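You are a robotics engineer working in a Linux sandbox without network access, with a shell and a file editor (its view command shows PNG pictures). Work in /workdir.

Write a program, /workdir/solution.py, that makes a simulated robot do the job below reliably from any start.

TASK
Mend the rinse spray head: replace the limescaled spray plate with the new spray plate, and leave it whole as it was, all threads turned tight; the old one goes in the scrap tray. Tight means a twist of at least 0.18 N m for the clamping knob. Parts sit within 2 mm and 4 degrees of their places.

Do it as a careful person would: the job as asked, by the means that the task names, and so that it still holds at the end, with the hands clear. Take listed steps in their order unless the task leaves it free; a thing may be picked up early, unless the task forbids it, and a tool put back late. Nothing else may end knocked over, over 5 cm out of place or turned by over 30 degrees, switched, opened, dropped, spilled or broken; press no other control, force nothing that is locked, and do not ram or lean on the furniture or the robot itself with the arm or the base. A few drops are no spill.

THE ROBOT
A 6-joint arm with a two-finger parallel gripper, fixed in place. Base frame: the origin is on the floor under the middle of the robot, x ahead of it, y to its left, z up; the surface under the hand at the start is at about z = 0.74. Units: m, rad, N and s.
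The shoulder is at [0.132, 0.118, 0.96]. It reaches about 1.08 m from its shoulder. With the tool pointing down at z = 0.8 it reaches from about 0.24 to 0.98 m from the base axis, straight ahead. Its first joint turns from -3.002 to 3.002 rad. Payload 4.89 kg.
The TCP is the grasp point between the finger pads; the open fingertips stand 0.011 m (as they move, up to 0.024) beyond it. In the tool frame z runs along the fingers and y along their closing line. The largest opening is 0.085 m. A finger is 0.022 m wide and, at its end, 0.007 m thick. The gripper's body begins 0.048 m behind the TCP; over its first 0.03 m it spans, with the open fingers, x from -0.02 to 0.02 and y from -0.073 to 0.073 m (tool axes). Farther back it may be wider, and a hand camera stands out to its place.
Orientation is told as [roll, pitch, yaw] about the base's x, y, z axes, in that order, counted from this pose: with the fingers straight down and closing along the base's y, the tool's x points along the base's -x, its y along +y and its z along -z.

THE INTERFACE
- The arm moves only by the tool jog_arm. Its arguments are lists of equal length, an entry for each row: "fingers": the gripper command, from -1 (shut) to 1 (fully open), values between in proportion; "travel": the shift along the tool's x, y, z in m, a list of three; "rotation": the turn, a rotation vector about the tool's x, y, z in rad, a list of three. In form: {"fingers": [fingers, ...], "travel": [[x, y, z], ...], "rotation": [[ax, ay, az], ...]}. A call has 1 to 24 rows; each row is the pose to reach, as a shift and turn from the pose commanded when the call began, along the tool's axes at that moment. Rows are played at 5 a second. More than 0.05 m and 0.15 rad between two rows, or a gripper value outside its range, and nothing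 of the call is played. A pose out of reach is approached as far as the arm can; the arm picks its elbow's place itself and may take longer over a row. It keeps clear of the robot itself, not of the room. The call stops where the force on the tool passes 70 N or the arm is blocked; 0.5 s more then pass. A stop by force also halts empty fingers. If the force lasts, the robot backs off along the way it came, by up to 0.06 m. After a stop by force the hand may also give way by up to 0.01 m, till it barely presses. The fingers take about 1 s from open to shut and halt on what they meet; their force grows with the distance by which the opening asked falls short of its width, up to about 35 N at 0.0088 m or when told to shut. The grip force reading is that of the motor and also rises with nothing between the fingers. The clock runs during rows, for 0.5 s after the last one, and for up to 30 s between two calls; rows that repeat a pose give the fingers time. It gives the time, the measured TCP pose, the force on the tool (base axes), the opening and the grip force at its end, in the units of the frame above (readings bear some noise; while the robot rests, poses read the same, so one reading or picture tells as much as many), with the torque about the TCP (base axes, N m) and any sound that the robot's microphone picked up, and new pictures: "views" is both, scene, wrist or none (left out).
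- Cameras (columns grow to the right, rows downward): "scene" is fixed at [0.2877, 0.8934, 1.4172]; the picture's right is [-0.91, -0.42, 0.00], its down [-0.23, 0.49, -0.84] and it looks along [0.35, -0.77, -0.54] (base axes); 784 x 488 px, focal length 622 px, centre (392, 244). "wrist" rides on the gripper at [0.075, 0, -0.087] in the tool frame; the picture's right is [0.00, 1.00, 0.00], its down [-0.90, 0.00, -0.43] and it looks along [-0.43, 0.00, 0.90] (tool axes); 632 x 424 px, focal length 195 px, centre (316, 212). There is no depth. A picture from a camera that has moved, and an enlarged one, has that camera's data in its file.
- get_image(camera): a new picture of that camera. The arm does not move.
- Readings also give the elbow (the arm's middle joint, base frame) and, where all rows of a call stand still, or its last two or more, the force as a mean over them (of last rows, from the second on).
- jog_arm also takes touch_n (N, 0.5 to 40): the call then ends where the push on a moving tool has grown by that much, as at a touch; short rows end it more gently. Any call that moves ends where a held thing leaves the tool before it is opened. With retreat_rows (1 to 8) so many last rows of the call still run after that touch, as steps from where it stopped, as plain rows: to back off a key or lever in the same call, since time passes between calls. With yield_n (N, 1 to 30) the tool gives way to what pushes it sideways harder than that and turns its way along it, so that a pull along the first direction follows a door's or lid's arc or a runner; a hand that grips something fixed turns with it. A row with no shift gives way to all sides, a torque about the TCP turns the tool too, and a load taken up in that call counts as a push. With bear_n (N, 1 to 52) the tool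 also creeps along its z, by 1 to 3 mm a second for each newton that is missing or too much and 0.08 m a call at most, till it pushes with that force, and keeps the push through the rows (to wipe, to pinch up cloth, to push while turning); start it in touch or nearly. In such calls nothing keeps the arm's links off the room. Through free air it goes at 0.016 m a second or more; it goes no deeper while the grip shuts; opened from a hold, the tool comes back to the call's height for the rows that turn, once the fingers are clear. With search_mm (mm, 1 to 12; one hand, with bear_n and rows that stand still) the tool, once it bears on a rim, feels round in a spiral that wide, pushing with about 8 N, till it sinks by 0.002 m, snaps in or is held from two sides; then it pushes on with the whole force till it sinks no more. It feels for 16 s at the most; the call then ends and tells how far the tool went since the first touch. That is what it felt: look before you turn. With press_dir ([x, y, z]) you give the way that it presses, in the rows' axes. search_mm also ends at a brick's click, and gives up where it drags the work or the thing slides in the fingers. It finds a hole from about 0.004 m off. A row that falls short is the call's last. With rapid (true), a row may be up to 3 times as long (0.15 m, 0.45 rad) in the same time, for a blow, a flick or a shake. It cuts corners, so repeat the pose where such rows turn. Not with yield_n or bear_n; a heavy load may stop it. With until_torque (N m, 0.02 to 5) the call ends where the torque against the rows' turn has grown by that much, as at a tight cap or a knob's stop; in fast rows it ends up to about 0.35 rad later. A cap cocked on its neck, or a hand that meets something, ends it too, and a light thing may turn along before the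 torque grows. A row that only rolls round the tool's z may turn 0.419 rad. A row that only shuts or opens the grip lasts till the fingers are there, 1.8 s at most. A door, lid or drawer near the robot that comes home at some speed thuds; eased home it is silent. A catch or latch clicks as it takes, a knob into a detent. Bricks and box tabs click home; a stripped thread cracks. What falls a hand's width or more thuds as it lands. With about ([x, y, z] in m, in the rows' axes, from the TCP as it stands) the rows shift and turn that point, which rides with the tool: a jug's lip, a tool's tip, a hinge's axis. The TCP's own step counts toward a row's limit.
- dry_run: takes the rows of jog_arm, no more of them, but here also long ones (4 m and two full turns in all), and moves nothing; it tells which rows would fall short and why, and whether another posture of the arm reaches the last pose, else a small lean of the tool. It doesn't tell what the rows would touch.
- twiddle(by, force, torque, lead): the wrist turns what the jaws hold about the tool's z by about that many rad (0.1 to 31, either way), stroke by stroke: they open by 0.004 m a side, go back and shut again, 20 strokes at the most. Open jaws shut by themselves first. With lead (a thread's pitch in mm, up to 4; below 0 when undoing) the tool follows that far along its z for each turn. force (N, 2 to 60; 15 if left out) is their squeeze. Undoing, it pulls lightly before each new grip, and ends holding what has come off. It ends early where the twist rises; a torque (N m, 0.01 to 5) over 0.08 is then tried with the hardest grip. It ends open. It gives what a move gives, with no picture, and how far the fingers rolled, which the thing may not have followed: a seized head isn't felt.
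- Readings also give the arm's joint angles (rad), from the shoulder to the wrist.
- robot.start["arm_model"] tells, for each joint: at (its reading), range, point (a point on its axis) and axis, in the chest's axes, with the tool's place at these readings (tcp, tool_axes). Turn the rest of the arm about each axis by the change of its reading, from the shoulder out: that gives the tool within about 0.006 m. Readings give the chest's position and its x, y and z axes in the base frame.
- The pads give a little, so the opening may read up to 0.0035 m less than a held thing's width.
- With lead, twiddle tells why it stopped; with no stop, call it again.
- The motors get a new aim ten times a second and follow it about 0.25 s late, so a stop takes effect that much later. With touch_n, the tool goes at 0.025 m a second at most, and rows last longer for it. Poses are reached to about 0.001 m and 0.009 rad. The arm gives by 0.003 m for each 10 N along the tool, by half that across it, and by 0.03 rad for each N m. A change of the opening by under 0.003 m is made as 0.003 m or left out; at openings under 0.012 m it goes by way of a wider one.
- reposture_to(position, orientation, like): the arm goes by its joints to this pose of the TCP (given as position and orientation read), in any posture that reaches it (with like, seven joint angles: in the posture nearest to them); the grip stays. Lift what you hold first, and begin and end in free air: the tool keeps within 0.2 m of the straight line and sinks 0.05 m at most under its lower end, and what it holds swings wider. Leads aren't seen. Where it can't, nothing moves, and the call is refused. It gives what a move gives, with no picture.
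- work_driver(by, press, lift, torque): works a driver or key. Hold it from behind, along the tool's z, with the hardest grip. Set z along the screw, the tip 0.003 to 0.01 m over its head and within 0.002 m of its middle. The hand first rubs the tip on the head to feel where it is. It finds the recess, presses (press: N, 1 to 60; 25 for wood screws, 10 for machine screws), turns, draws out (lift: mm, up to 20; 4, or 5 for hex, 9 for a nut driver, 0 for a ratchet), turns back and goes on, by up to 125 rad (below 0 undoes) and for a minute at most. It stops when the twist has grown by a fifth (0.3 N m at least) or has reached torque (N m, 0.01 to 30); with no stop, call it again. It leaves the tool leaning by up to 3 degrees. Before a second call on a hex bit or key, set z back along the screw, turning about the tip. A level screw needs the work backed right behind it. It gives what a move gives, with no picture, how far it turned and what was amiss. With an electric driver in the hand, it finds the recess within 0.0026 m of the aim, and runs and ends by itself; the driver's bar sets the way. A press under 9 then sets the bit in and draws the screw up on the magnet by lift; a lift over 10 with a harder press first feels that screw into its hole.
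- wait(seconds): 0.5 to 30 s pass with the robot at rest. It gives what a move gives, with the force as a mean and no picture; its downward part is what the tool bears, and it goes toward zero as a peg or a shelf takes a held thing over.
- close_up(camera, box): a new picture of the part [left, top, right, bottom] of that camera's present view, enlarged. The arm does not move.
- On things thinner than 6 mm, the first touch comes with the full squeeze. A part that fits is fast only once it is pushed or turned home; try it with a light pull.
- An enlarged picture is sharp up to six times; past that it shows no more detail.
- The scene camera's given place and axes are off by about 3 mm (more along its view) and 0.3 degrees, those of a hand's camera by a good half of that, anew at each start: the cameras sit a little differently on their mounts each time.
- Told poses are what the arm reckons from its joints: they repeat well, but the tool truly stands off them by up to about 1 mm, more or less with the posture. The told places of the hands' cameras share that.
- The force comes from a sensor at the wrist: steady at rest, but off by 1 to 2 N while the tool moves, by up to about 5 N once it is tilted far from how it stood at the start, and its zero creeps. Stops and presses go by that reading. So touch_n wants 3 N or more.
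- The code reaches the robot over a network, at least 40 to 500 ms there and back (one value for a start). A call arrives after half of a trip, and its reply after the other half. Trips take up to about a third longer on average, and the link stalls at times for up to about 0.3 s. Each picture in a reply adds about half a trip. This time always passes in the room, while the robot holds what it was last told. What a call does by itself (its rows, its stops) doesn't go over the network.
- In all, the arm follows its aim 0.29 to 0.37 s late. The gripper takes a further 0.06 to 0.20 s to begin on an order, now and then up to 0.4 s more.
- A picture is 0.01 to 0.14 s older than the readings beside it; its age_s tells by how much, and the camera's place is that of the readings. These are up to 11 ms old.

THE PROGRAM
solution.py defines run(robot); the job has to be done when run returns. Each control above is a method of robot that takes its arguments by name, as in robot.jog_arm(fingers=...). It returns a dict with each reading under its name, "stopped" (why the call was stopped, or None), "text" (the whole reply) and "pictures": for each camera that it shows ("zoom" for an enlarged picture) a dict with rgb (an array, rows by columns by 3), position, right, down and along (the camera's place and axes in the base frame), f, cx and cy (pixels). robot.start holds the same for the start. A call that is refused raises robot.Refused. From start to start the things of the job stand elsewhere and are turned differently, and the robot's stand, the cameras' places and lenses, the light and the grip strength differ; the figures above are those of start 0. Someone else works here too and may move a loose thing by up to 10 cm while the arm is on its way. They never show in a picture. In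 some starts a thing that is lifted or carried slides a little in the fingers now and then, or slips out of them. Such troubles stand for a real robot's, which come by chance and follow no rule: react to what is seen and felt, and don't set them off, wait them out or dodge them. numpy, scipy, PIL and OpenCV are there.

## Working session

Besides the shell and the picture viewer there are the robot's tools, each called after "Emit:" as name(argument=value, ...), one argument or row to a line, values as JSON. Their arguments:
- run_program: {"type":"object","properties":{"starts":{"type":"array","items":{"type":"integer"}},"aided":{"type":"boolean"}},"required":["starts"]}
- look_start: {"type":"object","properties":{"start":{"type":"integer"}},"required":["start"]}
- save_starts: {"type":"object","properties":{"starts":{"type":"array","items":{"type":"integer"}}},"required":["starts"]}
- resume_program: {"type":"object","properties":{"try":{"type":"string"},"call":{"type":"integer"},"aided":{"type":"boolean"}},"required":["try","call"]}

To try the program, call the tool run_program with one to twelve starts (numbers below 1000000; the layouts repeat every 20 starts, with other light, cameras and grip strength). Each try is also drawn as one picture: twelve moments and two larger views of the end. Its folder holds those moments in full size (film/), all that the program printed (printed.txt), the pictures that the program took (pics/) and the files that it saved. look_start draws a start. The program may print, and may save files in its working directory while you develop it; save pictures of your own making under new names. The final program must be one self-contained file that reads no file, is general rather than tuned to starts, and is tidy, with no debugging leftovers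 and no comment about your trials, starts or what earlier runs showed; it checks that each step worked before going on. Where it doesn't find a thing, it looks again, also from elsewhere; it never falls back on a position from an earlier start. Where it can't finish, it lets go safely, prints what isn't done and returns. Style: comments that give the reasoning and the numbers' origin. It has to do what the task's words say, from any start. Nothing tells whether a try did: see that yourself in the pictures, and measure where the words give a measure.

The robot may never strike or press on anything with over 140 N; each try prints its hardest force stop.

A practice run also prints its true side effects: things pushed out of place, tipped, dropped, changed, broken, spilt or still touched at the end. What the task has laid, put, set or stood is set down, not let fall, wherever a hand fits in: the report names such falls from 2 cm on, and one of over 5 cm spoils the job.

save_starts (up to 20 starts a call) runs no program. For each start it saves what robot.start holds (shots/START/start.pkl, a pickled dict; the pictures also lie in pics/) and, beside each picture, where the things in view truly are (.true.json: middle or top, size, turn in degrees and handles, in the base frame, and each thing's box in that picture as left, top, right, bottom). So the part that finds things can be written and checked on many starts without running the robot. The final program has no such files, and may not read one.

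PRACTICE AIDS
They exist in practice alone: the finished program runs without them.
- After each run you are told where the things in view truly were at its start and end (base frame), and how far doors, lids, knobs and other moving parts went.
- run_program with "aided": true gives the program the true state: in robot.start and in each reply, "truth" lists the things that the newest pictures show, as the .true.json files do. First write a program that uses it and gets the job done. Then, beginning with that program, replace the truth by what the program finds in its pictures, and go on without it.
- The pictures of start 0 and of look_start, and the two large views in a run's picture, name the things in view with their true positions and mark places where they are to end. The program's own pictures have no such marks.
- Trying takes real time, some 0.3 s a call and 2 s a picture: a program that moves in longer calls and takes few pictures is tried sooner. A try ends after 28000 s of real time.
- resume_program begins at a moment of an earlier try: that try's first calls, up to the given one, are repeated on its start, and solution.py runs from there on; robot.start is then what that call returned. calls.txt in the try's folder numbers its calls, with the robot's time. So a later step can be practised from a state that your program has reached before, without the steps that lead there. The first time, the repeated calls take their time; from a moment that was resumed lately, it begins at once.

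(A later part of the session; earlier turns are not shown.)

View /workdir/my/m.png

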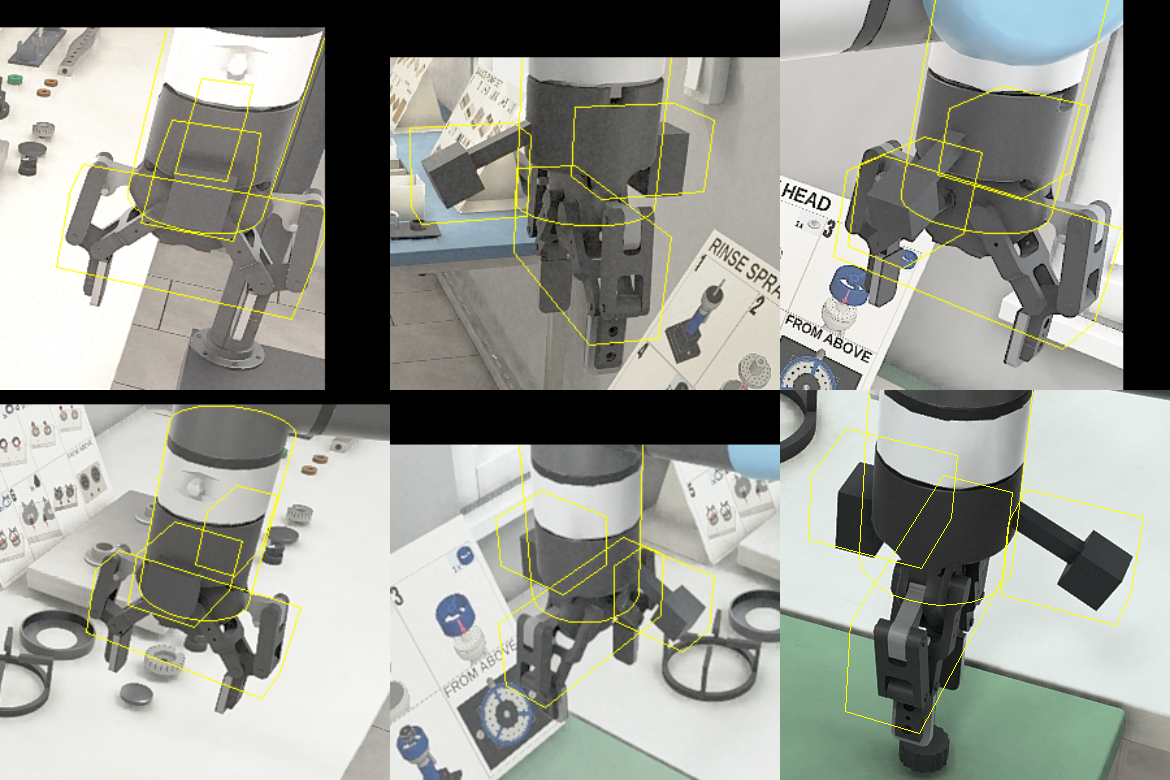

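```bash
cd /workdir && ls && wc -l src/* *.py && cat src/a_head.py src/b_vision.py
```

```text
aided.py
dev.py
geo.py
harness.py
lib0.py
mont.py
mounts.pkl
my
pics
runs
shots
solution.py
src
start0
t1.py
t2.py
t3.py
t4.py
   21 src/a_head.py
  279 src/b_vision.py
  147 src/d_hand.py
   86 aided.py
   49 dev.py
   14 geo.py
   27 harness.py
   47 lib0.py
   11 mont.py
  570 solution.py
   11 t1.py
   11 t2.py
   25 t3.py
   23 t4.py
 1321 total
"""Mend the rinse spray head: fit the new spray plate and scrap the limescaled one.

The head stands upright with a stud on its axis. Plate, guard and knob sit on
the stud in that order (steps 2 to 4 of the leaflet). The program takes off
knob and guard, parks them on the table, lays the old plate in the tray, and
builds the head up again with the new plate.

Lengths are in metres, angles in radians. A part's own frame has its origin in
the middle of its underside and z along its bore.
"""
from collections import namedtuple

import cv2
import numpy as np
from scipy import ndimage
from scipy.optimize import least_squares
from scipy.spatial.transform import Rotation

UP = np.array([0.0, 0.0, 1.0])
NOMINAL_TABLE = 0.74        # from the task; only a first guess, the height is measured


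# ---------------------------------------------------------------- geometry

def turn(vector):
    return Rotation.from_rotvec(vector).as_matrix()


def wrap(angle, period=2 * np.pi):
    return (angle + period / 2) % period - period / 2


def circle(radius, z, count=48, centre=(0.0, 0.0)):
    """Points of a level circle and their outward directions."""
    angle = np.arange(count) * 2 * np.pi / count
    outward = np.stack([np.cos(angle), np.sin(angle), np.zeros(count)], axis=1)
    return outward * radius + [centre[0], centre[1], z], outward


def solid(profile, count=48):
    """Points on a solid of revolution, given as (radius, height) pairs."""
    return np.vstack([circle(radius, z, count)[0] for radius, z in profile])


class Pose(namedtuple("Pose", "origin axes")):
    @staticmethod
    def upright(origin, spin=0.0):
        return Pose(np.array(origin, float), turn(UP * spin))

    def place(self, points):
        return np.asarray(points) @ self.axes.T + self.origin

    def local(self, points):
        return (np.asarray(points) - self.origin) @ self.axes

    def carry(self, other):
        return Pose(self.place(other.origin), self.axes @ other.axes)

    def relative(self, other):
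        return Pose(self.local(other.origin), self.axes.T @ other.axes)

    @property
    def spin(self):
        return np.arctan2(self.axes[1, 0], self.axes[0, 0])

    @property
    def tilt(self):
        return np.arccos(np.clip(self.axes[2, 2], -1, 1))


# ---------------------------------------------------------------- pictures

class View:
    """A picture with its camera. `mount` corrects the camera's told place, along its own axes."""

    def __init__(self, picture, mount=np.zeros(3), hidden=()):
        self.rgb = np.asarray(picture["rgb"], np.float32)
        self.told = Pose(np.array(picture["position"], float),
                         np.array([picture["right"], picture["down"], picture["along"]], float).T)
        self.f = picture["f"]
        self.centre = np.array([picture["cx"], picture["cy"]], float)
        self.size = np.array(self.rgb.shape[1::-1])
        self.hidden = list(hidden)      # convex bodies that stand in the way, as point sets
        self.channels = {}
        self.remount(mount)

    def remount(self, mount):
        self.camera = Pose(self.told.place(mount), self.told.axes)

    def project(self, points):
        seen = self.camera.local(points)
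        return self.centre + self.f * seen[..., :2] / np.maximum(seen[..., 2:], 1e-3)

    def pixels_per_metre(self, point):
        return self.f / self.camera.local(point)[2]

    def channel(self, name):
        """A measure of colour in grey levels. Being linear, it keeps a blurred edge in place."""
        if name not in self.channels:
            r, g, b = cv2.split(cv2.GaussianBlur(self.rgb, (0, 0), 0.8))
            self.channels[name] = {
                "green": lambda: g - np.maximum(r, b),
                "blue": lambda: b - np.maximum(r, g),
                "red": lambda: r - np.maximum(g, b),
                "tan": lambda: np.minimum(r, g) - b,
                "light": lambda: np.maximum(np.maximum(r, g), b),
            }[name]()
        return self.channels[name]

    @staticmethod
    def sample(image, pixels):
        """Values between pixels; a pixel's middle lies half a step inside its corner."""
        return ndimage.map_coordinates(image, [pixels[..., 1] - 0.5, pixels[..., 0] - 0.5],
                                       order=1, mode="nearest")

    def shows(self, pixels, bodies=()):
        """Which pixels lie in the picture and behind none of the hiding bodies."""
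        free = np.ones(self.rgb.shape[:2], np.uint8)
        for body in [*self.hidden, *bodies]:
            outline = np.clip(self.project(body), -2e4, 2e4).astype(np.int32)
            cv2.fillConvexPoly(free, cv2.convexHull(outline), 0)
        inside = np.all((pixels >= 2) & (pixels < self.size - 2), axis=-1)
        index = np.clip(pixels, 0, self.size - 1).astype(int)
        return inside & (free[index[..., 1], index[..., 0]] > 0)


# ---------------------------------------------------------------- the parts

# An edge of a part: `channel` rises (sign +1) or falls (-1) along `outward`; sign 0 takes
# either. `behind` lists the part's own bodies that may hide it. Of a silhouette only the
# points on the outline count.
Edge = namedtuple("Edge", "points outward channel sign behind silhouette", defaults=((), False))

# `width` is where the fingers take the part and `tips` how high over its underside they end.
# `period` is the turn after which its pattern repeats (None: no pattern is used).
Part = namedtuple("Part", "name colour radius height width tips period body edges")


def silhouette(profile, channel, sign):
    rings = [circle(radius, z, 72) for radius, z in profile]
    return Edge(np.vstack([ring[0] for ring in rings]), np.vstack([ring[1] for ring in rings]),
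                channel, sign, (), True)


def spoke_edges():
    points, outward = [], []
    for spoke in range(3):
        axes = turn(UP * spoke * 2 * np.pi / 3)
        for side in (-1, 1):
            for radius in np.linspace(0.012, 0.024, 7):
                points.append(axes @ [radius, side * 0.002, 0.026])
                outward.append(axes @ [0, side, 0])
    return Edge(np.array(points), np.array(outward), "blue", -1)


def jet_edges():
    """The plate's jets: 18 on an outer and 12 on an inner ring, both starting on its x axis."""
    centres = np.vstack([circle(0.0201, 0.004, 18)[0], circle(0.0137, 0.004, 12)[0]])
    jets = [circle(0.001, 0.004, 4, centre) for centre in centres]
    return Edge(np.vstack([jet[0] for jet in jets]), np.vstack([jet[1] for jet in jets]),
                "light", 1, (PLATE_HUB,))


# All sizes were measured in rectified close-ups of the parts.
KNOB_PROFILE = [(0.0137, 0.0), (0.0137, 0.017)]
GUARD_PROFILE = [(0.0295, 0.0), (0.0295, 0.0243), (0.028, 0.026)]
PLATE_DISC = solid([(0.0245, 0.0), (0.0245, 0.004)])
PLATE_HUB = solid([(0.0097, 0.004), (0.0097, 0.0165)])

KNOB = Part("clamping knob", "dark", 0.014, 0.017, 0.028, 0.004, None, solid(KNOB_PROFILE), [
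    silhouette(KNOB_PROFILE, "light", 1),
    Edge(*circle(0.0032, 0.017, 24), "light", 1)])
GUARD = Part("spray guard", "blue", 0.0295, 0.026, 0.059, 0.007, 2 * np.pi / 3, solid(GUARD_PROFILE), [
    silhouette(GUARD_PROFILE, "blue", -1),
    Edge(*circle(0.0257, 0.026, 72), "blue", 1),
    Edge(*circle(0.009, 0.026, 24), "blue", -1),
    Edge(*circle(0.0035, 0.026, 16), "blue", 1),
    spoke_edges()])
NEW_PLATE = Part("new spray plate", "steel", 0.0245, 0.016, 0.018, 0.0062, np.pi / 3,
                 np.vstack([PLATE_DISC, PLATE_HUB]), [
    Edge(*circle(0.0245, 0.004, 60), "light", 0, (PLATE_HUB,)),
    Edge(*circle(0.0035, 0.016, 20), "light", 0),
    jet_edges()])
OLD_PLATE = NEW_PLATE._replace(name="limescaled spray plate", colour="tan", period=None, edges=[
    silhouette([(0.0245, 0.0), (0.0245, 0.004)], "tan", -1),
    Edge(*circle(0.0035, 0.016, 20), "light", 0)])

# Heights over the table of the parts' undersides on the assembled head, and of the stud's tip.
SEAT = {OLD_PLATE.name: 0.115, NEW_PLATE.name: 0.115, GUARD.name: 0.113, KNOB.name: 0.139}
STUD_TIP = 0.151


# ---------------------------------------------------------------- fitting a part to a picture

FAINTEST_EDGE = 5.0     # grey levels across an edge; the smoothed grain makes about 2


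def visible_edges(view, part, pose):
    """For each edge of the part: its visible points, their pixels and outward directions there."""
    for edge in part.edges:
        world = pose.place(edge.points)
        pixels = view.project(world)
        along = np.cross(UP, edge.outward) @ pose.axes.T
        tangent = view.project(world + 1e-4 * along) - pixels
        normal = tangent[:, ::-1] * [1, -1] / np.maximum(np.hypot(*tangent.T), 1e-9)[:, None]
        away = view.project(world + 1e-4 * edge.outward @ pose.axes.T) - pixels
        normal *= np.sign(np.sum(normal * away, axis=1))[:, None]
        keep = view.shows(pixels, [pose.place(body) for body in edge.behind])
        if edge.silhouette:
            outline = cv2.convexHull(pixels.astype(np.float32), returnPoints=False)
            keep &= np.isin(np.arange(len(pixels)), outline)
        if keep.any():
            yield edge, edge.points[keep], pixels[keep], normal[keep]


def edge_strength(view, edge, pixels, normal, half_step):
    image = view.channel(edge.channel)
    step = view.sample(image, pixels + normal * half_step) - view.sample(image, pixels - normal * half_step)
    return (step * edge.sign if edge.sign else np.abs(step)) / FAINTEST_EDGE


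def align(view, part, pose, reach, spins=(0.0,)):
    """Slide the part level by up to `reach`, and turn it by each of `spins`, to where the
    picture shows most of its edges. This brings it near enough for `refine`."""
    pitch = 0.0007      # under the jets' radius, so that no match is stepped over
    span = np.arange(-reach, reach + 1e-6, pitch)
    shifts = np.stack([*np.meshgrid(span, span), np.zeros((len(span),) * 2)], axis=-1).reshape(-1, 3)
    half_step = max(1.0, 0.0006 * view.pixels_per_metre(pose.origin))
    best = (-np.inf, pose)
    for spin in spins:
        turned = Pose(pose.origin, pose.axes @ turn(UP * spin))
        score = np.zeros(len(shifts))
        for edge, points, _, normal in visible_edges(view, part, turned):
            pixels = view.project(turned.place(points) + shifts[:, None])
            score += np.clip(edge_strength(view, edge, pixels, normal, half_step) / 3, -0.5, 1).sum(axis=1)
        if score.max() > best[0]:
            best = (score.max(), Pose(pose.origin + shifts[score.argmax()], turned.axes))
    return best[1]


def match_edges(view, part, pose, reach):
    """Pair each visible edge point with the strongest step within `reach` across the edge."""
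    scale = view.pixels_per_metre(pose.origin)
    offsets = np.linspace(-1, 1, 25) * max(reach * scale, 2.0)
    half_step = max(1.0, 0.0003 * scale)
    matches, expected = [], 0
    for edge, points, pixels, normal in visible_edges(view, part, pose):
        line = pixels + offsets[:, None, None] * normal
        strength = edge_strength(view, edge, line, normal, half_step)
        peak = strength.argmax(axis=0)
        found = (strength.max(axis=0) > 1) & (peak > 0) & (peak < len(offsets) - 1)
        weight = np.maximum(strength - 0.7 * strength.max(axis=0), 1e-9)
        weight *= np.abs(offsets[:, None] - offsets[peak]) <= 2 * half_step
        shift = offsets @ weight / weight.sum(axis=0)
        matches.append((points[found], (pixels + shift[:, None] * normal)[found], normal[found]))
        expected += len(points)
    if not matches:
        return np.zeros((0, 3)), np.zeros((0, 2)), np.zeros((0, 2)), 0
    return (*(np.vstack(column) for column in zip(*matches)), expected)


def refine(view, part, pose, slack, frame=np.eye(3)):
    """Least-squares fit of a part's edges. `slack` tells how far the pose may be off: shifts
    along, and turns about, the axes of `frame`. Returns the pose and the share of its edge
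    points that the picture confirms."""
    noise = 0.00015     # scatter of single edge points
    scale = view.pixels_per_metre(pose.origin)

    def moved(x):
        x = x * slack
        return Pose(pose.origin + frame @ x[:3], turn(frame @ x[3:]) @ pose.axes)

    def misses(x, points, pixels, normal):
        return np.sum((view.project(moved(x).place(points)) - pixels) * normal, axis=1) / scale

    def cost(x, *match):
        # Stray points count little; neighbouring points err alike, so all count as 30.
        error = misses(x, *match) / noise
        worth = min(1.0, 30 / max(len(error), 1))
        return np.concatenate([np.sign(error) * np.sqrt(2 * worth * np.log1p(error ** 2 / 2)), x])

    x = np.zeros(6)
    for reach in (0.002, 0.0014, 0.001, 0.0007, 0.0007):
        *match, expected = match_edges(view, part, moved(x), reach)
        x = least_squares(cost, x, args=match, max_nfev=20).x
    confirmed = np.sum(np.abs(misses(x, *match)) < max(0.00045, 1.0 / scale))
    return moved(x), confirmed / max(expected, 20)


STANDING = np.array([0.005, 0.005, 0.0003, 0.002, 0.002, 0.3])     # upright, at a known height
UPRIGHT = np.array([0.005, 0.005, 0.01, 0.002, 0.002, 0.3])        # upright, height unknown
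LOOSE = np.array([0.005, 0.005, 0.01, 0.1, 0.1, 0.3])              # height and tilt unknown


def fit(view, part, guess, reach, slack=STANDING):
    """The pose of a part that lies within `reach` of `guess`, and the share of edges confirmed."""
    spins = np.arange(0, part.period, np.radians(4)) if part.period else (0.0,)
    outline = part._replace(edges=part.edges[:2])
    pose = align(view, part, align(view, outline, guess, reach), 0.0014, spins)
    return refine(view, part, pose, slack)
```

```bash
cd /workdir && cat src/d_hand.py harness.py aided.py dev.py t3.py mont.py
```

```text
# ---------------------------------------------------------------- the arm

FINGERS_DOWN = np.diag([-1.0, 1.0, -1.0])   # the tool's axes at orientation [0, 0, 0]
FULL_OPENING = 0.085
WRIST_LIMIT = 2.8       # of the last joint's 3.05 rad, the rest is margin


def tip_length(opening):
    """How far the fingertips stand beyond the TCP. Each finger swings on a 57.5 mm link,
    which gives the stated 11 mm when open and 24 mm when shut."""
    return np.sqrt(0.0575 ** 2 - (opening / 2 - 0.0055) ** 2) - 0.033


def box(x, y, z):
    return np.array([[a, b, c] for a in x for b in y for c in z])


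def finger_bodies(opening):
    """Convex bodies round each finger's pad, back and links, in the tool's frame."""
    half, tip = opening / 2, tip_length(opening)
    for side in (-1, 1):
        yield box((-0.012, 0.012), (side * (half - 0.0012), side * (half + 0.008)), (tip - 0.04, tip + 0.0005))
        yield box((-0.009, 0.009), (side * half, side * (half + 0.016)), (tip - 0.04, tip - 0.002))
        yield np.vstack([box((-0.016, 0.016), (side * half, side * (half + 0.03)), (tip - 0.034,)),
                         box((-0.021, 0.021), (side * 0.005, side * 0.075), (-0.06,))])
    yield np.vstack([box((-0.021, 0.021), (-0.04, 0.04), (-0.047,)), box((-0.04, 0.036), (-0.04, 0.04), (-0.07,))])


class Hand:
    """The gripper and its camera, moved in the base frame."""

    def __init__(self, robot):
        self.robot = robot
        self.now = robot.start
        self.opening = FULL_OPENING         # as commanded
        self.mount = np.zeros(3)            # correction of the hand camera
        self.lens = View(robot.start["pictures"]["wrist"])
        self.lens_on_tool = self.pose.relative(self.lens.told)
        self.first_axis = np.array(robot.start["arm_model"]["point"][0])[:2]

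    @property
    def pose(self):
        axes = Rotation.from_euler("xyz", self.now["orientation"]).as_matrix() @ FINGERS_DOWN
        return Pose(np.array(self.now["position"]), axes)

    @property
    def position(self):
        return np.array(self.now["position"])

    @property
    def width(self):
        return self.now["width"]

    @property
    def wrist(self):
        return self.now["joint angles"][-1]

    def mid_yaw(self, point):
        """The yaw that puts the last joint in mid-range over a point. It equals the first
        joint's angle: the point's bearing, less what the wrist's 134 mm side offset takes."""
        x, y = np.asarray(point)[:2] - self.first_axis
        return np.arctan2(y, x) - np.arcsin(min(1.0, 0.134 / np.hypot(x, y)))

    @property
    def yaw(self):
        """The tool's yaw, unwrapped so that a turn between two yaws stays in the joint's range."""
        rough = self.now["joint angles"][0] - self.wrist
        closing = self.pose.axes[:, 1]
        return rough + wrap(np.arctan2(-closing[0], closing[1]) - rough)

    @staticmethod
    def attitude(yaw, lean=0.0):
        """Tool axes for a yaw and a lean about the closing line (positive lifts the camera)."""
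        return turn(UP * yaw) @ turn([0, lean, 0]) @ FINGERS_DOWN

    @property
    def lean(self):
        along = turn(-UP * self.yaw) @ self.pose.axes[:, 2]
        return np.arctan2(-along[0], -along[2])

    def jog(self, travel, rotation, **options):
        fingers = 2 * self.opening / FULL_OPENING - 1
        self.now = self.robot.jog_arm(fingers=[fingers] * len(travel), travel=np.asarray(travel).tolist(),
                                      rotation=np.asarray(rotation).tolist(), **options)
        return self.now["stopped"]

    def move(self, to=None, yaw=None, lean=0.0, speed=0.2, **options):
        """Go straight to a pose; returns why the arm stopped short, or None."""
        to = self.position if to is None else np.array(to, float)
        yaw = self.yaw if yaw is None else yaw
        while True:
            start, yaw0, lean0 = self.pose, self.yaw, self.lean
            error = Rotation.from_matrix(self.attitude(yaw0, lean0).T @ start.axes).as_rotvec()
            rows = int(max(1, np.ceil(np.linalg.norm(to - start.origin) / (speed * 0.2)),
                           np.ceil((np.hypot(yaw - yaw0, lean - lean0) + np.linalg.norm(error)) / 0.135)))
            # 22 rows at most keep a call's turn under half a circle, where rotation vectors flip.
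            shares = np.arange(1, min(rows, 22) + 1) / rows
            axes = [self.attitude(yaw0 + s * (yaw - yaw0), lean0 + s * (lean - lean0)) @ turn(error * (1 - s))
                    for s in shares]
            stopped = self.jog(np.outer(shares, start.local(to)),
                               Rotation.from_matrix(start.axes.T @ np.array(axes)).as_rotvec(), **options)
            if stopped or rows <= 22:
                return stopped

    def move_exactly(self, to, yaw=None, lean=0.0, **options):
        """Poses are reached to about 1 mm; small further moves take out what is left."""
        yaw = self.yaw if yaw is None else yaw
        for _ in range(4):
            stopped = self.move(to, yaw, lean, **options)
            askew = Rotation.from_matrix(self.attitude(yaw, lean).T @ self.pose.axes).magnitude()
            if stopped or (np.linalg.norm(self.position - to) < 0.00035 and askew < 0.006):
                break
        return stopped

    def shift(self, by, step=0.003, **options):
        """Go straight on from the commanded pose, keeping the tool's axes."""
        rows = int(np.clip(np.ceil(np.linalg.norm(by) / step), 1, 24))
        travel = np.outer(np.arange(1, rows + 1) / rows, np.asarray(by) @ self.pose.axes)
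        return self.jog(travel, np.zeros((rows, 3)), **options)

    def roll(self, angle, step=0.41, **options):
        """Turn about the tool's z; positive is clockwise from above, which tightens."""
        rows = int(np.clip(np.ceil(abs(angle) / step), 1, 24))
        return self.jog(np.zeros((rows, 3)), np.outer(np.arange(1, rows + 1) / rows, UP * angle), **options)

    def set_opening(self, opening):
        self.opening = opening
        self.jog(np.zeros((2, 3)), np.zeros((2, 3)))

    def view(self, picture):
        pose = self.pose
        return View(picture, self.mount, [pose.place(body) for body in finger_bodies(self.width)])

    def look(self):
        return self.view(self.robot.get_image(camera="wrist")["pictures"]["wrist"])

    def look_closely(self, points, margin=0.008):
        """A close-up that takes in the points and a margin round them."""
        self.lens.camera = self.pose.carry(self.lens_on_tool)
        pixels, size = self.lens.project(points), self.lens.size
        low, high = pixels.min(axis=0), pixels.max(axis=0)
        needed = high - low + 2 * margin * self.lens.pixels_per_metre(np.mean(points, axis=0))
        extent = size * np.clip(np.max(needed / size), 1 / 6, 1)    # sharp up to six times
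        corner = np.clip((low + high - extent) / 2, 0, size - extent)
        frame = [int(value) for value in (*corner, *(corner + extent))]
        return self.view(self.robot.close_up(camera="wrist", box=frame)["pictures"]["zoom"])

# ======== development harness (not part of the final program)
import pickle as _pk
class _Spy:
    def __init__(s,robot):
        s._r=robot; s.start=robot.start; s.Refused=robot.Refused; s.log=[]; s.last=robot.start; s.truth={}; s._t(robot.start); s.tag=''; s.n=0
    def _t(s,r):
        for x in r.get('truth') or []:
            if 'centre' in x or x['name'] not in s.truth: s.truth[x['name']]=x
    def __getattr__(s,name):
        f=getattr(s._r,name)
        def g(**kw):
            r=f(**kw); s._t(r); s.n+=1
            if r.get('position') is not None: s.last=r
            e=dict(n=s.n,call=name,tag=s.tag,opt={k:v for k,v in kw.items() if k not in('travel','rotation','fingers')},
                   now={k:s.last.get(k) for k in('clock','position','orientation','wrist_force','ft_torque','width','grasp_force','joint angles')},
                   stopped=r.get('stopped'),text=r.get('text'),truth={k:dict(v) for k,v in s.truth.items() if any(w in k for w in('spray','knob','scrap'))},
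                   pics={k:{a:b for a,b in v.items() if a!='rgb'} for k,v in (r.get('pictures') or {}).items()})
            if 'travel' in kw: e['last_row']=(kw['fingers'][-1],kw['travel'][-1],kw['rotation'][-1],len(kw['travel']))
            s.log.append(e)
            return r
        return g
_run=run
def run(robot):
    spy=_Spy(robot); globals()['SPY']=spy
    try: _run(spy)
    finally: _pk.dump(spy.log,open('log.pkl','wb'))
def run(robot):
    h=Hand(robot)
    def T(p):
        x=robot.truth[p.name]; return np.array(x['centre'])-UP*p.height/2
    def rep(tag,p=None):
        robot.tag=tag; l=h.now
        s=''
        if p: x=robot.truth[p.name]; s=f"{p.name[:8]} rel {np.round((T(p)-h.position)*1000,1)} yaw {x['yaw']} tilt {x.get('tilt')}"
        print(robot.n,tag,l['clock'],l['position'],l['orientation'],l['wrist_force'],l['ft_torque'][2],l['width'],l['grasp_force'],(l['stopped'] or '')[:90],s,[x for x in l['text'].split('\n') if not x.startswith(('clock','posi','orient','wrist','ft_','width','grasp','joint','elbow','chest','mean','stopped'))])
    H=T(GUARD); H[2]=0.74
    y0=h.mid_yaw(H)
    h.move([*h.position[:2],max(1.1,h.position[2])])
    for d in (-0.8,0.8):
        A=h.attitude(y0+d)
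        h.move(H+UP*0.33-A[:,0]*0.075,y0+d); robot.tag='survey'; h.look()
        h.look_closely(GUARD.body+H+UP*0.113,0.02)
    h.opening=0
    h.move(H+UP*0.2,y0+2.2); h.shift(-UP*0.03,touch_n=4); rep('touch')
    h.shift(UP*0.015,step=0.02); h.opening=FULL_OPENING
    for j in (-2.2,-0.7,0.8,2.3):
        h.move(H+UP*0.185,y0-j); robot.tag='calib'; h.look_closely(GUARD.body+H+UP*0.113)
    h.opening=0.04
    h.move_exactly(H+UP*(0.143+tip_length(0.028)),y0-2.8); rep('at knob',KNOB)
    for k in range(10):
        h.set_opening(0); rep('shut')
        if k==0:
            h.roll(-0.2); rep('r');h.roll(-0.2); rep('r'); h.roll(-0.8); rep('r')
        h.roll(-WRIST_LIMIT-h.wrist); rep('stroke',KNOB)
        if k>=5:
            st=h.shift(UP*0.004,step=0.001,touch_n=4); rep('pull',KNOB)
            if not st: break
        h.set_opening(0.038); z=h.position[2]; h.roll(WRIST_LIMIT-h.wrist)
        h.move_exactly(H+UP*(0.143+tip_length(0.028)+(k+1)*0.00089))
    def held(p,tag):
        robot.tag=tag; h.look_closely(p.body+T(p)); rep(tag,p)
    def carry(p,xy,yaw):
        z=h.position[2]+(0.74+0.162-T(p)[2])
        st=h.move([*h.position[:2],max(z,h.position[2])],speed=0.06); rep('lifted',p)
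        if h.width<0.008: raise SystemError
        held(p,'held')
        st=h.move([*xy,h.position[2]],yaw,speed=0.1); rep('carried',p)
        if h.width<0.008: raise SystemError
    def put(p,z):
        h.move(h.position+UP*(z+0.012-T(p)[2]),speed=0.1); held(p,'held low')
        if h.width<0.008: raise SystemError
        h.shift(-UP*0.02,touch_n=4); rep('down',p)
        h.set_opening(min(FULL_OPENING,p.width+0.018)); h.move(h.position+UP*0.04); robot.tag='stands'; h.look_closely(p.body+T(p)); rep('stands',p)
        h.move([*h.position[:2],0.935])
    def pick(p,yaw,onhead=False):
        h.opening=min(FULL_OPENING,p.width+0.022)
        h.move([*T(p)[:2],0.935],yaw); robot.tag='over'; h.look(); rep('over',p)
        if not onhead:
            h.look_closely(p.body+T(p),0.02)
            h.move(T(p)+UP*(p.height+0.04),touch_n=8); robot.tag='near'; h.look_closely(p.body+T(p)); rep('near',p)
        h.move_exactly(T(p)+UP*(p.tips+tip_length(p.width)),speed=0.1); h.set_opening(0); held(p,'gripped')
    def on(p,yaw):
        carry(p,H[:2],yaw); held(p,'held at stud')
        h.move_exactly(h.position+(H-T(p))*[1,1,0]); rep('aimed',p)
        h.shift(UP*(0.74+SEAT[p.name]-T(p)[2]-0.005),touch_n=4); rep('down',p)
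    ty=np.radians(robot.truth[GUARD.name]['yaw']+90); F=turn(UP*ty)
    def spot(avoid):
        best=None
        for x in np.arange(-0.11,0.12,0.01):
            for y in np.arange(-0.17,0.18,0.01):
                q=H+F@[x,y,0]
                c=min([np.linalg.norm((q-a)[:2])-r for a,r in avoid]+[0.09])-0.1*np.hypot(x,y)
                if best is None or c>best[0]: best=(c,q)
        return best[1]
    def tray(): x=robot.truth['scrap tray']; return np.array(x.get('centre',x.get('top')))
    def away(q): 
        d=(q-H); a=np.arctan2(d[1],d[0])+np.pi
        return h.mid_yaw(q)+np.clip(wrap(a+0.0-h.mid_yaw(q)),-2.7,2.7)
    try:
        q=spot([(H,0.05),(tray(),0.08),(T(NEW_PLATE),0.025)]); carry(KNOB,q[:2],away(q)); put(KNOB,0.74)
        pick(GUARD,y0,True); q=spot([(H,0.05),(tray(),0.08),(T(NEW_PLATE),0.025),(T(KNOB),0.015)]); carry(GUARD,q[:2],away(q)); put(GUARD,0.74)
        pick(OLD_PLATE,y0,True); carry(OLD_PLATE,tray()[:2],away(tray())); robot.tag='over tray'; h.look(); put(OLD_PLATE,0.744)
        yy=away(T(NEW_PLATE)); yy+=0.8*np.sign(y0-yy)
        pick(NEW_PLATE,yy); on(NEW_PLATE,y0); h.set_opening(0.036); h.move([*h.position[:2],0.935]); robot.tag='seated'; h.look_closely(NEW_PLATE.body+T(NEW_PLATE))
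        pick(GUARD,away(T(GUARD))); on(GUARD,y0); h.set_opening(0.085); h.move([*h.position[:2],0.935]); robot.tag='seated'; h.look_closely(GUARD.body+T(GUARD))
        pick(KNOB,away(T(KNOB))); on(KNOB,y0+2.7)
        h.roll(5.4,step=0.34,bear_n=5); rep('start',KNOB)
        h.shift(UP*0.004,step=0.001,touch_n=4); rep('pull',KNOB)
        h.set_opening(0.04); h.move([*h.position[:2],1.0])
    except SystemError:
        print('LOST'); h.now=robot.wait(seconds=3); h.move([*h.position[:2],1.0]); robot.tag='lost'; h.look(); robot.get_image(camera='scene')
        for p in (KNOB,GUARD,OLD_PLATE,NEW_PLATE): rep('lost',p)
import json, glob, numpy as np, cv2, time
from PIL import Image
exec(''.join(open(f).read() for f in sorted(glob.glob('/workdir/src/*.py'))))
def load(f):
    c=json.load(open(f.replace('.png','.json'))); c['rgb']=np.array(Image.open(f).convert('RGB')); return c
def draw(view,part,pose,label=''):
    im=(255*(view.rgb/255)**0.8).astype(np.uint8).copy()
    for e,pts,px,n in visible_edges(view,part,pose):
        for p in px: cv2.circle(im,(int(p[0]*16-8),int(p[1]*16-8)),20,(255,0,255),-1,cv2.LINE_AA,4)
    for b in view.hidden:
        cv2.polylines(im,[cv2.convexHull(np.clip(view.project(b),-2e4,2e4).astype(np.int32))],True,(255,255,0),1)
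    cv2.putText(im,label,(4,14),0,0.5,(255,255,0),1,cv2.LINE_AA)
    return im
def sheet(ims,cols,out='/workdir/my/m.png',sc=1.0):
    ims=[cv2.resize(i,None,fx=sc,fy=sc,interpolation=cv2.INTER_AREA) for i in ims]
    h=max(i.shape[0] for i in ims); w=max(i.shape[1] for i in ims)
    W=np.zeros((h*((len(ims)+cols-1)//cols),w*cols,3),np.uint8)
    for k,i in enumerate(ims): W[k//cols*h:k//cols*h+i.shape[0],k%cols*w:k%cols*w+i.shape[1]]=i
    Image.fromarray(W).save(out)
np.set_printoptions(precision=4,suppress=True,linewidth=200)
import pickle
def log(run): return pickle.load(open(f'/workdir/runs/{run}/log.pkl','rb'))
def tool(e):
    n=e['now']; return Pose(np.array(n['position']),Rotation.from_euler('xyz',n['orientation']).as_matrix()@FINGERS_DOWN)
PARTS={p.name:p for p in (KNOB,GUARD,OLD_PLATE,NEW_PLATE)}
def events(run):
    """moves of things that are not explained by the hand"""
    L=log(run); out=[]
    for a,b in zip(L,L[1:]):
        for k,x in b['truth'].items():
            y=a['truth'].get(k)
            if not y or 'centre' not in x or 'centre' not in y: continue
            d=np.array(x['centre'])-y['centre']
            ra,rb=tool(a).local(y['centre']),tool(b).local(x['centre'])
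            if (np.linalg.norm(d)>0.0025 and np.linalg.norm(ra-rb)>0.0025) or abs(x.get('tilt',0)-y.get('tilt',0))>=4:
                out.append(f"{b['n']} {b['call']} {b['tag']} t={b['now']['clock']} {k[:10]} {y['centre']}->{x['centre']} rel {np.round(ra*1000)}->{np.round(rb*1000)} tilt {y.get('tilt')}->{x.get('tilt')} w={b['now']['width']} {(b['stopped'] or '')[:70]}")
    return out
def pictures(run):
    L=log(run); files=sorted(glob.glob(f'/workdir/runs/{run}/pics/*.json')); files=[f for f in files if 'true' not in f and '/000_' not in f]
    meta=[json.load(open(f)) for f in files]; used=set()
    for e in L:
        for k,p in e['pics'].items():
            for i,(f,m) in enumerate(zip(files,meta)):
                if i not in used and k in f.split('/')[-1] and np.allclose(m['position'],p['position']) and abs(m['cx']-p['cx'])<1e-6 and abs(m['f']-p['f'])<1e-6:
                    used.add(i); yield e,k,f.replace('.json','.png'); break
def view_of(e,f,mount=np.zeros(3)):
    T=tool(e); return View(load(f),mount,[T.place(b) for b in finger_bodies(e['now']['width'])])
def true_pose(e,p):
    x=e['truth'][p.name]; return Pose.upright(np.array(x['centre'])-UP*p.height/2,np.radians(x['yaw']+(90 if p is GUARD else 0)))
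from dev import *
mounts={}; ims=[]
CL=GUARD._replace(edges=[e._replace(behind=(solid([(0.015,0.026),(0.015,0.044)]),)) for e in GUARD.edges])
for s in (1,2,3,6,13,17):
    P=list(pictures(f'008_start{s}'))
    V=[view_of(e,f) for e,k,f in P if e['tag']=='calib']; tp=true_pose(P[0][0],GUARD)
    m=np.zeros(3); H=tp.origin+[0.002,-0.002,0]
    for slack in (UPRIGHT,UPRIGHT,STANDING):
        fits=[fit(v,CL,Pose.upright(H),0.007,slack) for v in V]
        A=np.vstack([np.hstack([np.eye(3)[:,:2],-v.told.axes]) for v in V]); b=np.concatenate([p.origin-H for p,q in fits])
        x=np.linalg.lstsq(A,b,rcond=None)[0]; H=H+[*x[:2],0]; m=m+x[2:]
        for v in V: v.remount(m)
    print(s,(H-tp.origin)*1000,m*1000,np.abs(A@x-b).max().round(5),[round(q,2) for p,q in fits])
    mounts[s]=m
    for e,k,f in P:
        if k!='zoom' or e['tag'] not in('stands','near','gripped','held','held at stud','held low','over'): continue
        part=min(PARTS.values(),key=lambda p:np.linalg.norm(true_pose(e,p).origin-tool(e).origin+UP*(0.03 if e['tag']!='over' else 0.19)))
        if e['tag'] in('gripped','held','held at stud','held low'):
            part=[p for p in PARTS.values() if abs(p.width-e['now']['width'])<0.003]; part=min(part,key=lambda p:np.linalg.norm(true_pose(e,p).origin-tool(e).origin))
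        v=view_of(e,f,m); tp=true_pose(e,part); T=tool(e)
        p,q=fit(v,part,tp,0.003); p2,q2=refine(v,part,p,LOOSE)
        if s in (2,13): print('   ',e['tag'][:8].ljust(8),part.name[:8],((p.origin-tp.origin)@T.axes*1000).round(1),round(q,2),'|',((p2.origin-tp.origin)@T.axes*1000).round(1),round(np.degrees(p2.tilt),1),e['truth'][part.name]['tilt'],round(q2,2))
        if e['tag']=='held at stud': ims.append(draw(v,part,p2,f'{s} {q2:.2f}'))
pickle.dump(mounts,open('mounts.pkl','wb'))
sheet(ims,6,sc=0.5)
import sys
from PIL import Image, ImageDraw
out=sys.argv[1]; cols=int(sys.argv[2]); sc=float(sys.argv[3]); fs=sys.argv[4:]
ims=[Image.open(f).convert('RGB') for f in fs]
ims=[i.resize((int(i.width*sc),int(i.height*sc)),Image.LANCZOS) for i in ims]
w=max(i.width for i in ims); h=max(i.height for i in ims)
W=Image.new('RGB',(w*cols,h*((len(ims)+cols-1)//cols)))
for k,i in enumerate(ims):
    ImageDraw.Draw(i).text((3,3),'/'.join(fs[k].split('/')[-3::2]),fill=(255,255,0))
    W.paste(i,((k%cols)*w,(k//cols)*h))
W.save(out)
```

View /workdir/start0/pics/000_scene.png

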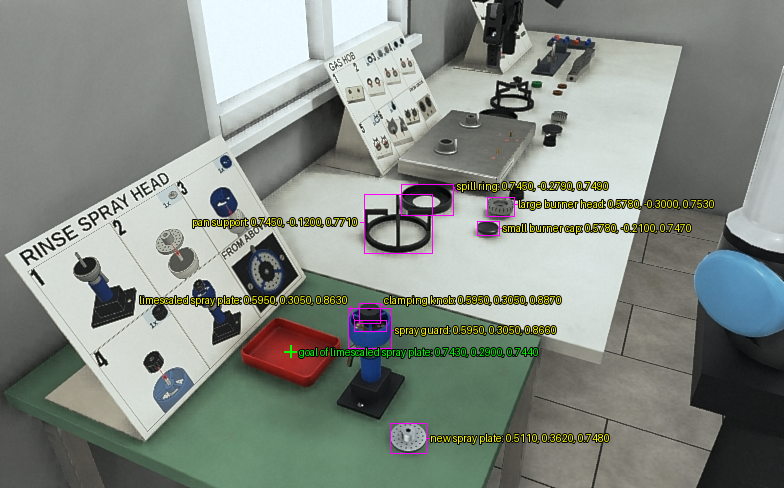

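```bash
cd /workdir && ls shots/0 shots/0/pics && python mont.py my/m.png 4 0.6 $(for i in $(seq 0 19); do ls shots/$i/pics/*scene.png; done) && cat shots/0/pics/*scene.true.json | head -c 3000
```

```text
shots/0:
pics
start.pkl

shots/0/pics:
000_scene.json
000_scene.png
000_scene.true.json
000_wrist.json
000_wrist.png
000_wrist.true.json
{"time_s": 0.0, "things": [{"name": "new spray plate", "centre": [0.511, 0.362, 0.748], "size": [0.049, 0.049, 0.016], "yaw": -74.0, "tilt": 0, "foot_top_z": [0.74, 0.756], "box": [390, 423, 426, 453]}, {"name": "spray guard", "centre": [0.595, 0.305, 0.866], "size": [0.059, 0.058, 0.026], "yaw": -90.0, "tilt": 0, "foot_top_z": [0.853, 0.879], "box": [348, 308, 391, 348]}, {"name": "clamping knob", "centre": [0.595, 0.305, 0.887], "size": [0.028, 0.028, 0.017], "yaw": -90.0, "tilt": 0, "foot_top_z": [0.879, 0.896], "box": [359, 303, 380, 323]}, {"name": "limescaled spray plate", "centre": [0.595, 0.305, 0.863], "size": [0.049, 0.049, 0.016], "yaw": -90.0, "tilt": 0, "foot_top_z": [0.855, 0.871], "box": [354, 320, 386, 331]}, {"name": "scrap tray", "top": [0.743, 0.29, 0.744], "size": [0.094, 0.124], "yaw": 88.0}, {"name": "small burner cap", "centre": [0.578, -0.21, 0.747], "size": [0.046, 0.046, 0.015], "yaw": -90.0, "tilt": 0, "foot_top_z": [0.74, 0.755], "box": [477, 221, 499, 235]}, {"name": "large burner head", "centre": [0.578, -0.3, 0.753], "size": [0.056, 0.056, 0.026], "yaw": -20.0, "tilt": 0, "foot_top_z": [0.74, 0.766], "box": [487, 197, 514, 216]}, {"name": "pan support", "centre": [0.745, -0.12, 0.771], "size": [0.138, 0.138, 0.062], "yaw": -110.0, "tilt": 0, "foot_top_z": [0.74, 0.802], "box": [364, 194, 432, 253]}, {"name": "spill ring", "centre": [0.745, -0.279, 0.749], "size": [0.118, 0.118, 0.018], "yaw": -90.0, "tilt":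 0, "foot_top_z": [0.74, 0.758], "box": [401, 184, 453, 215]}]}
```

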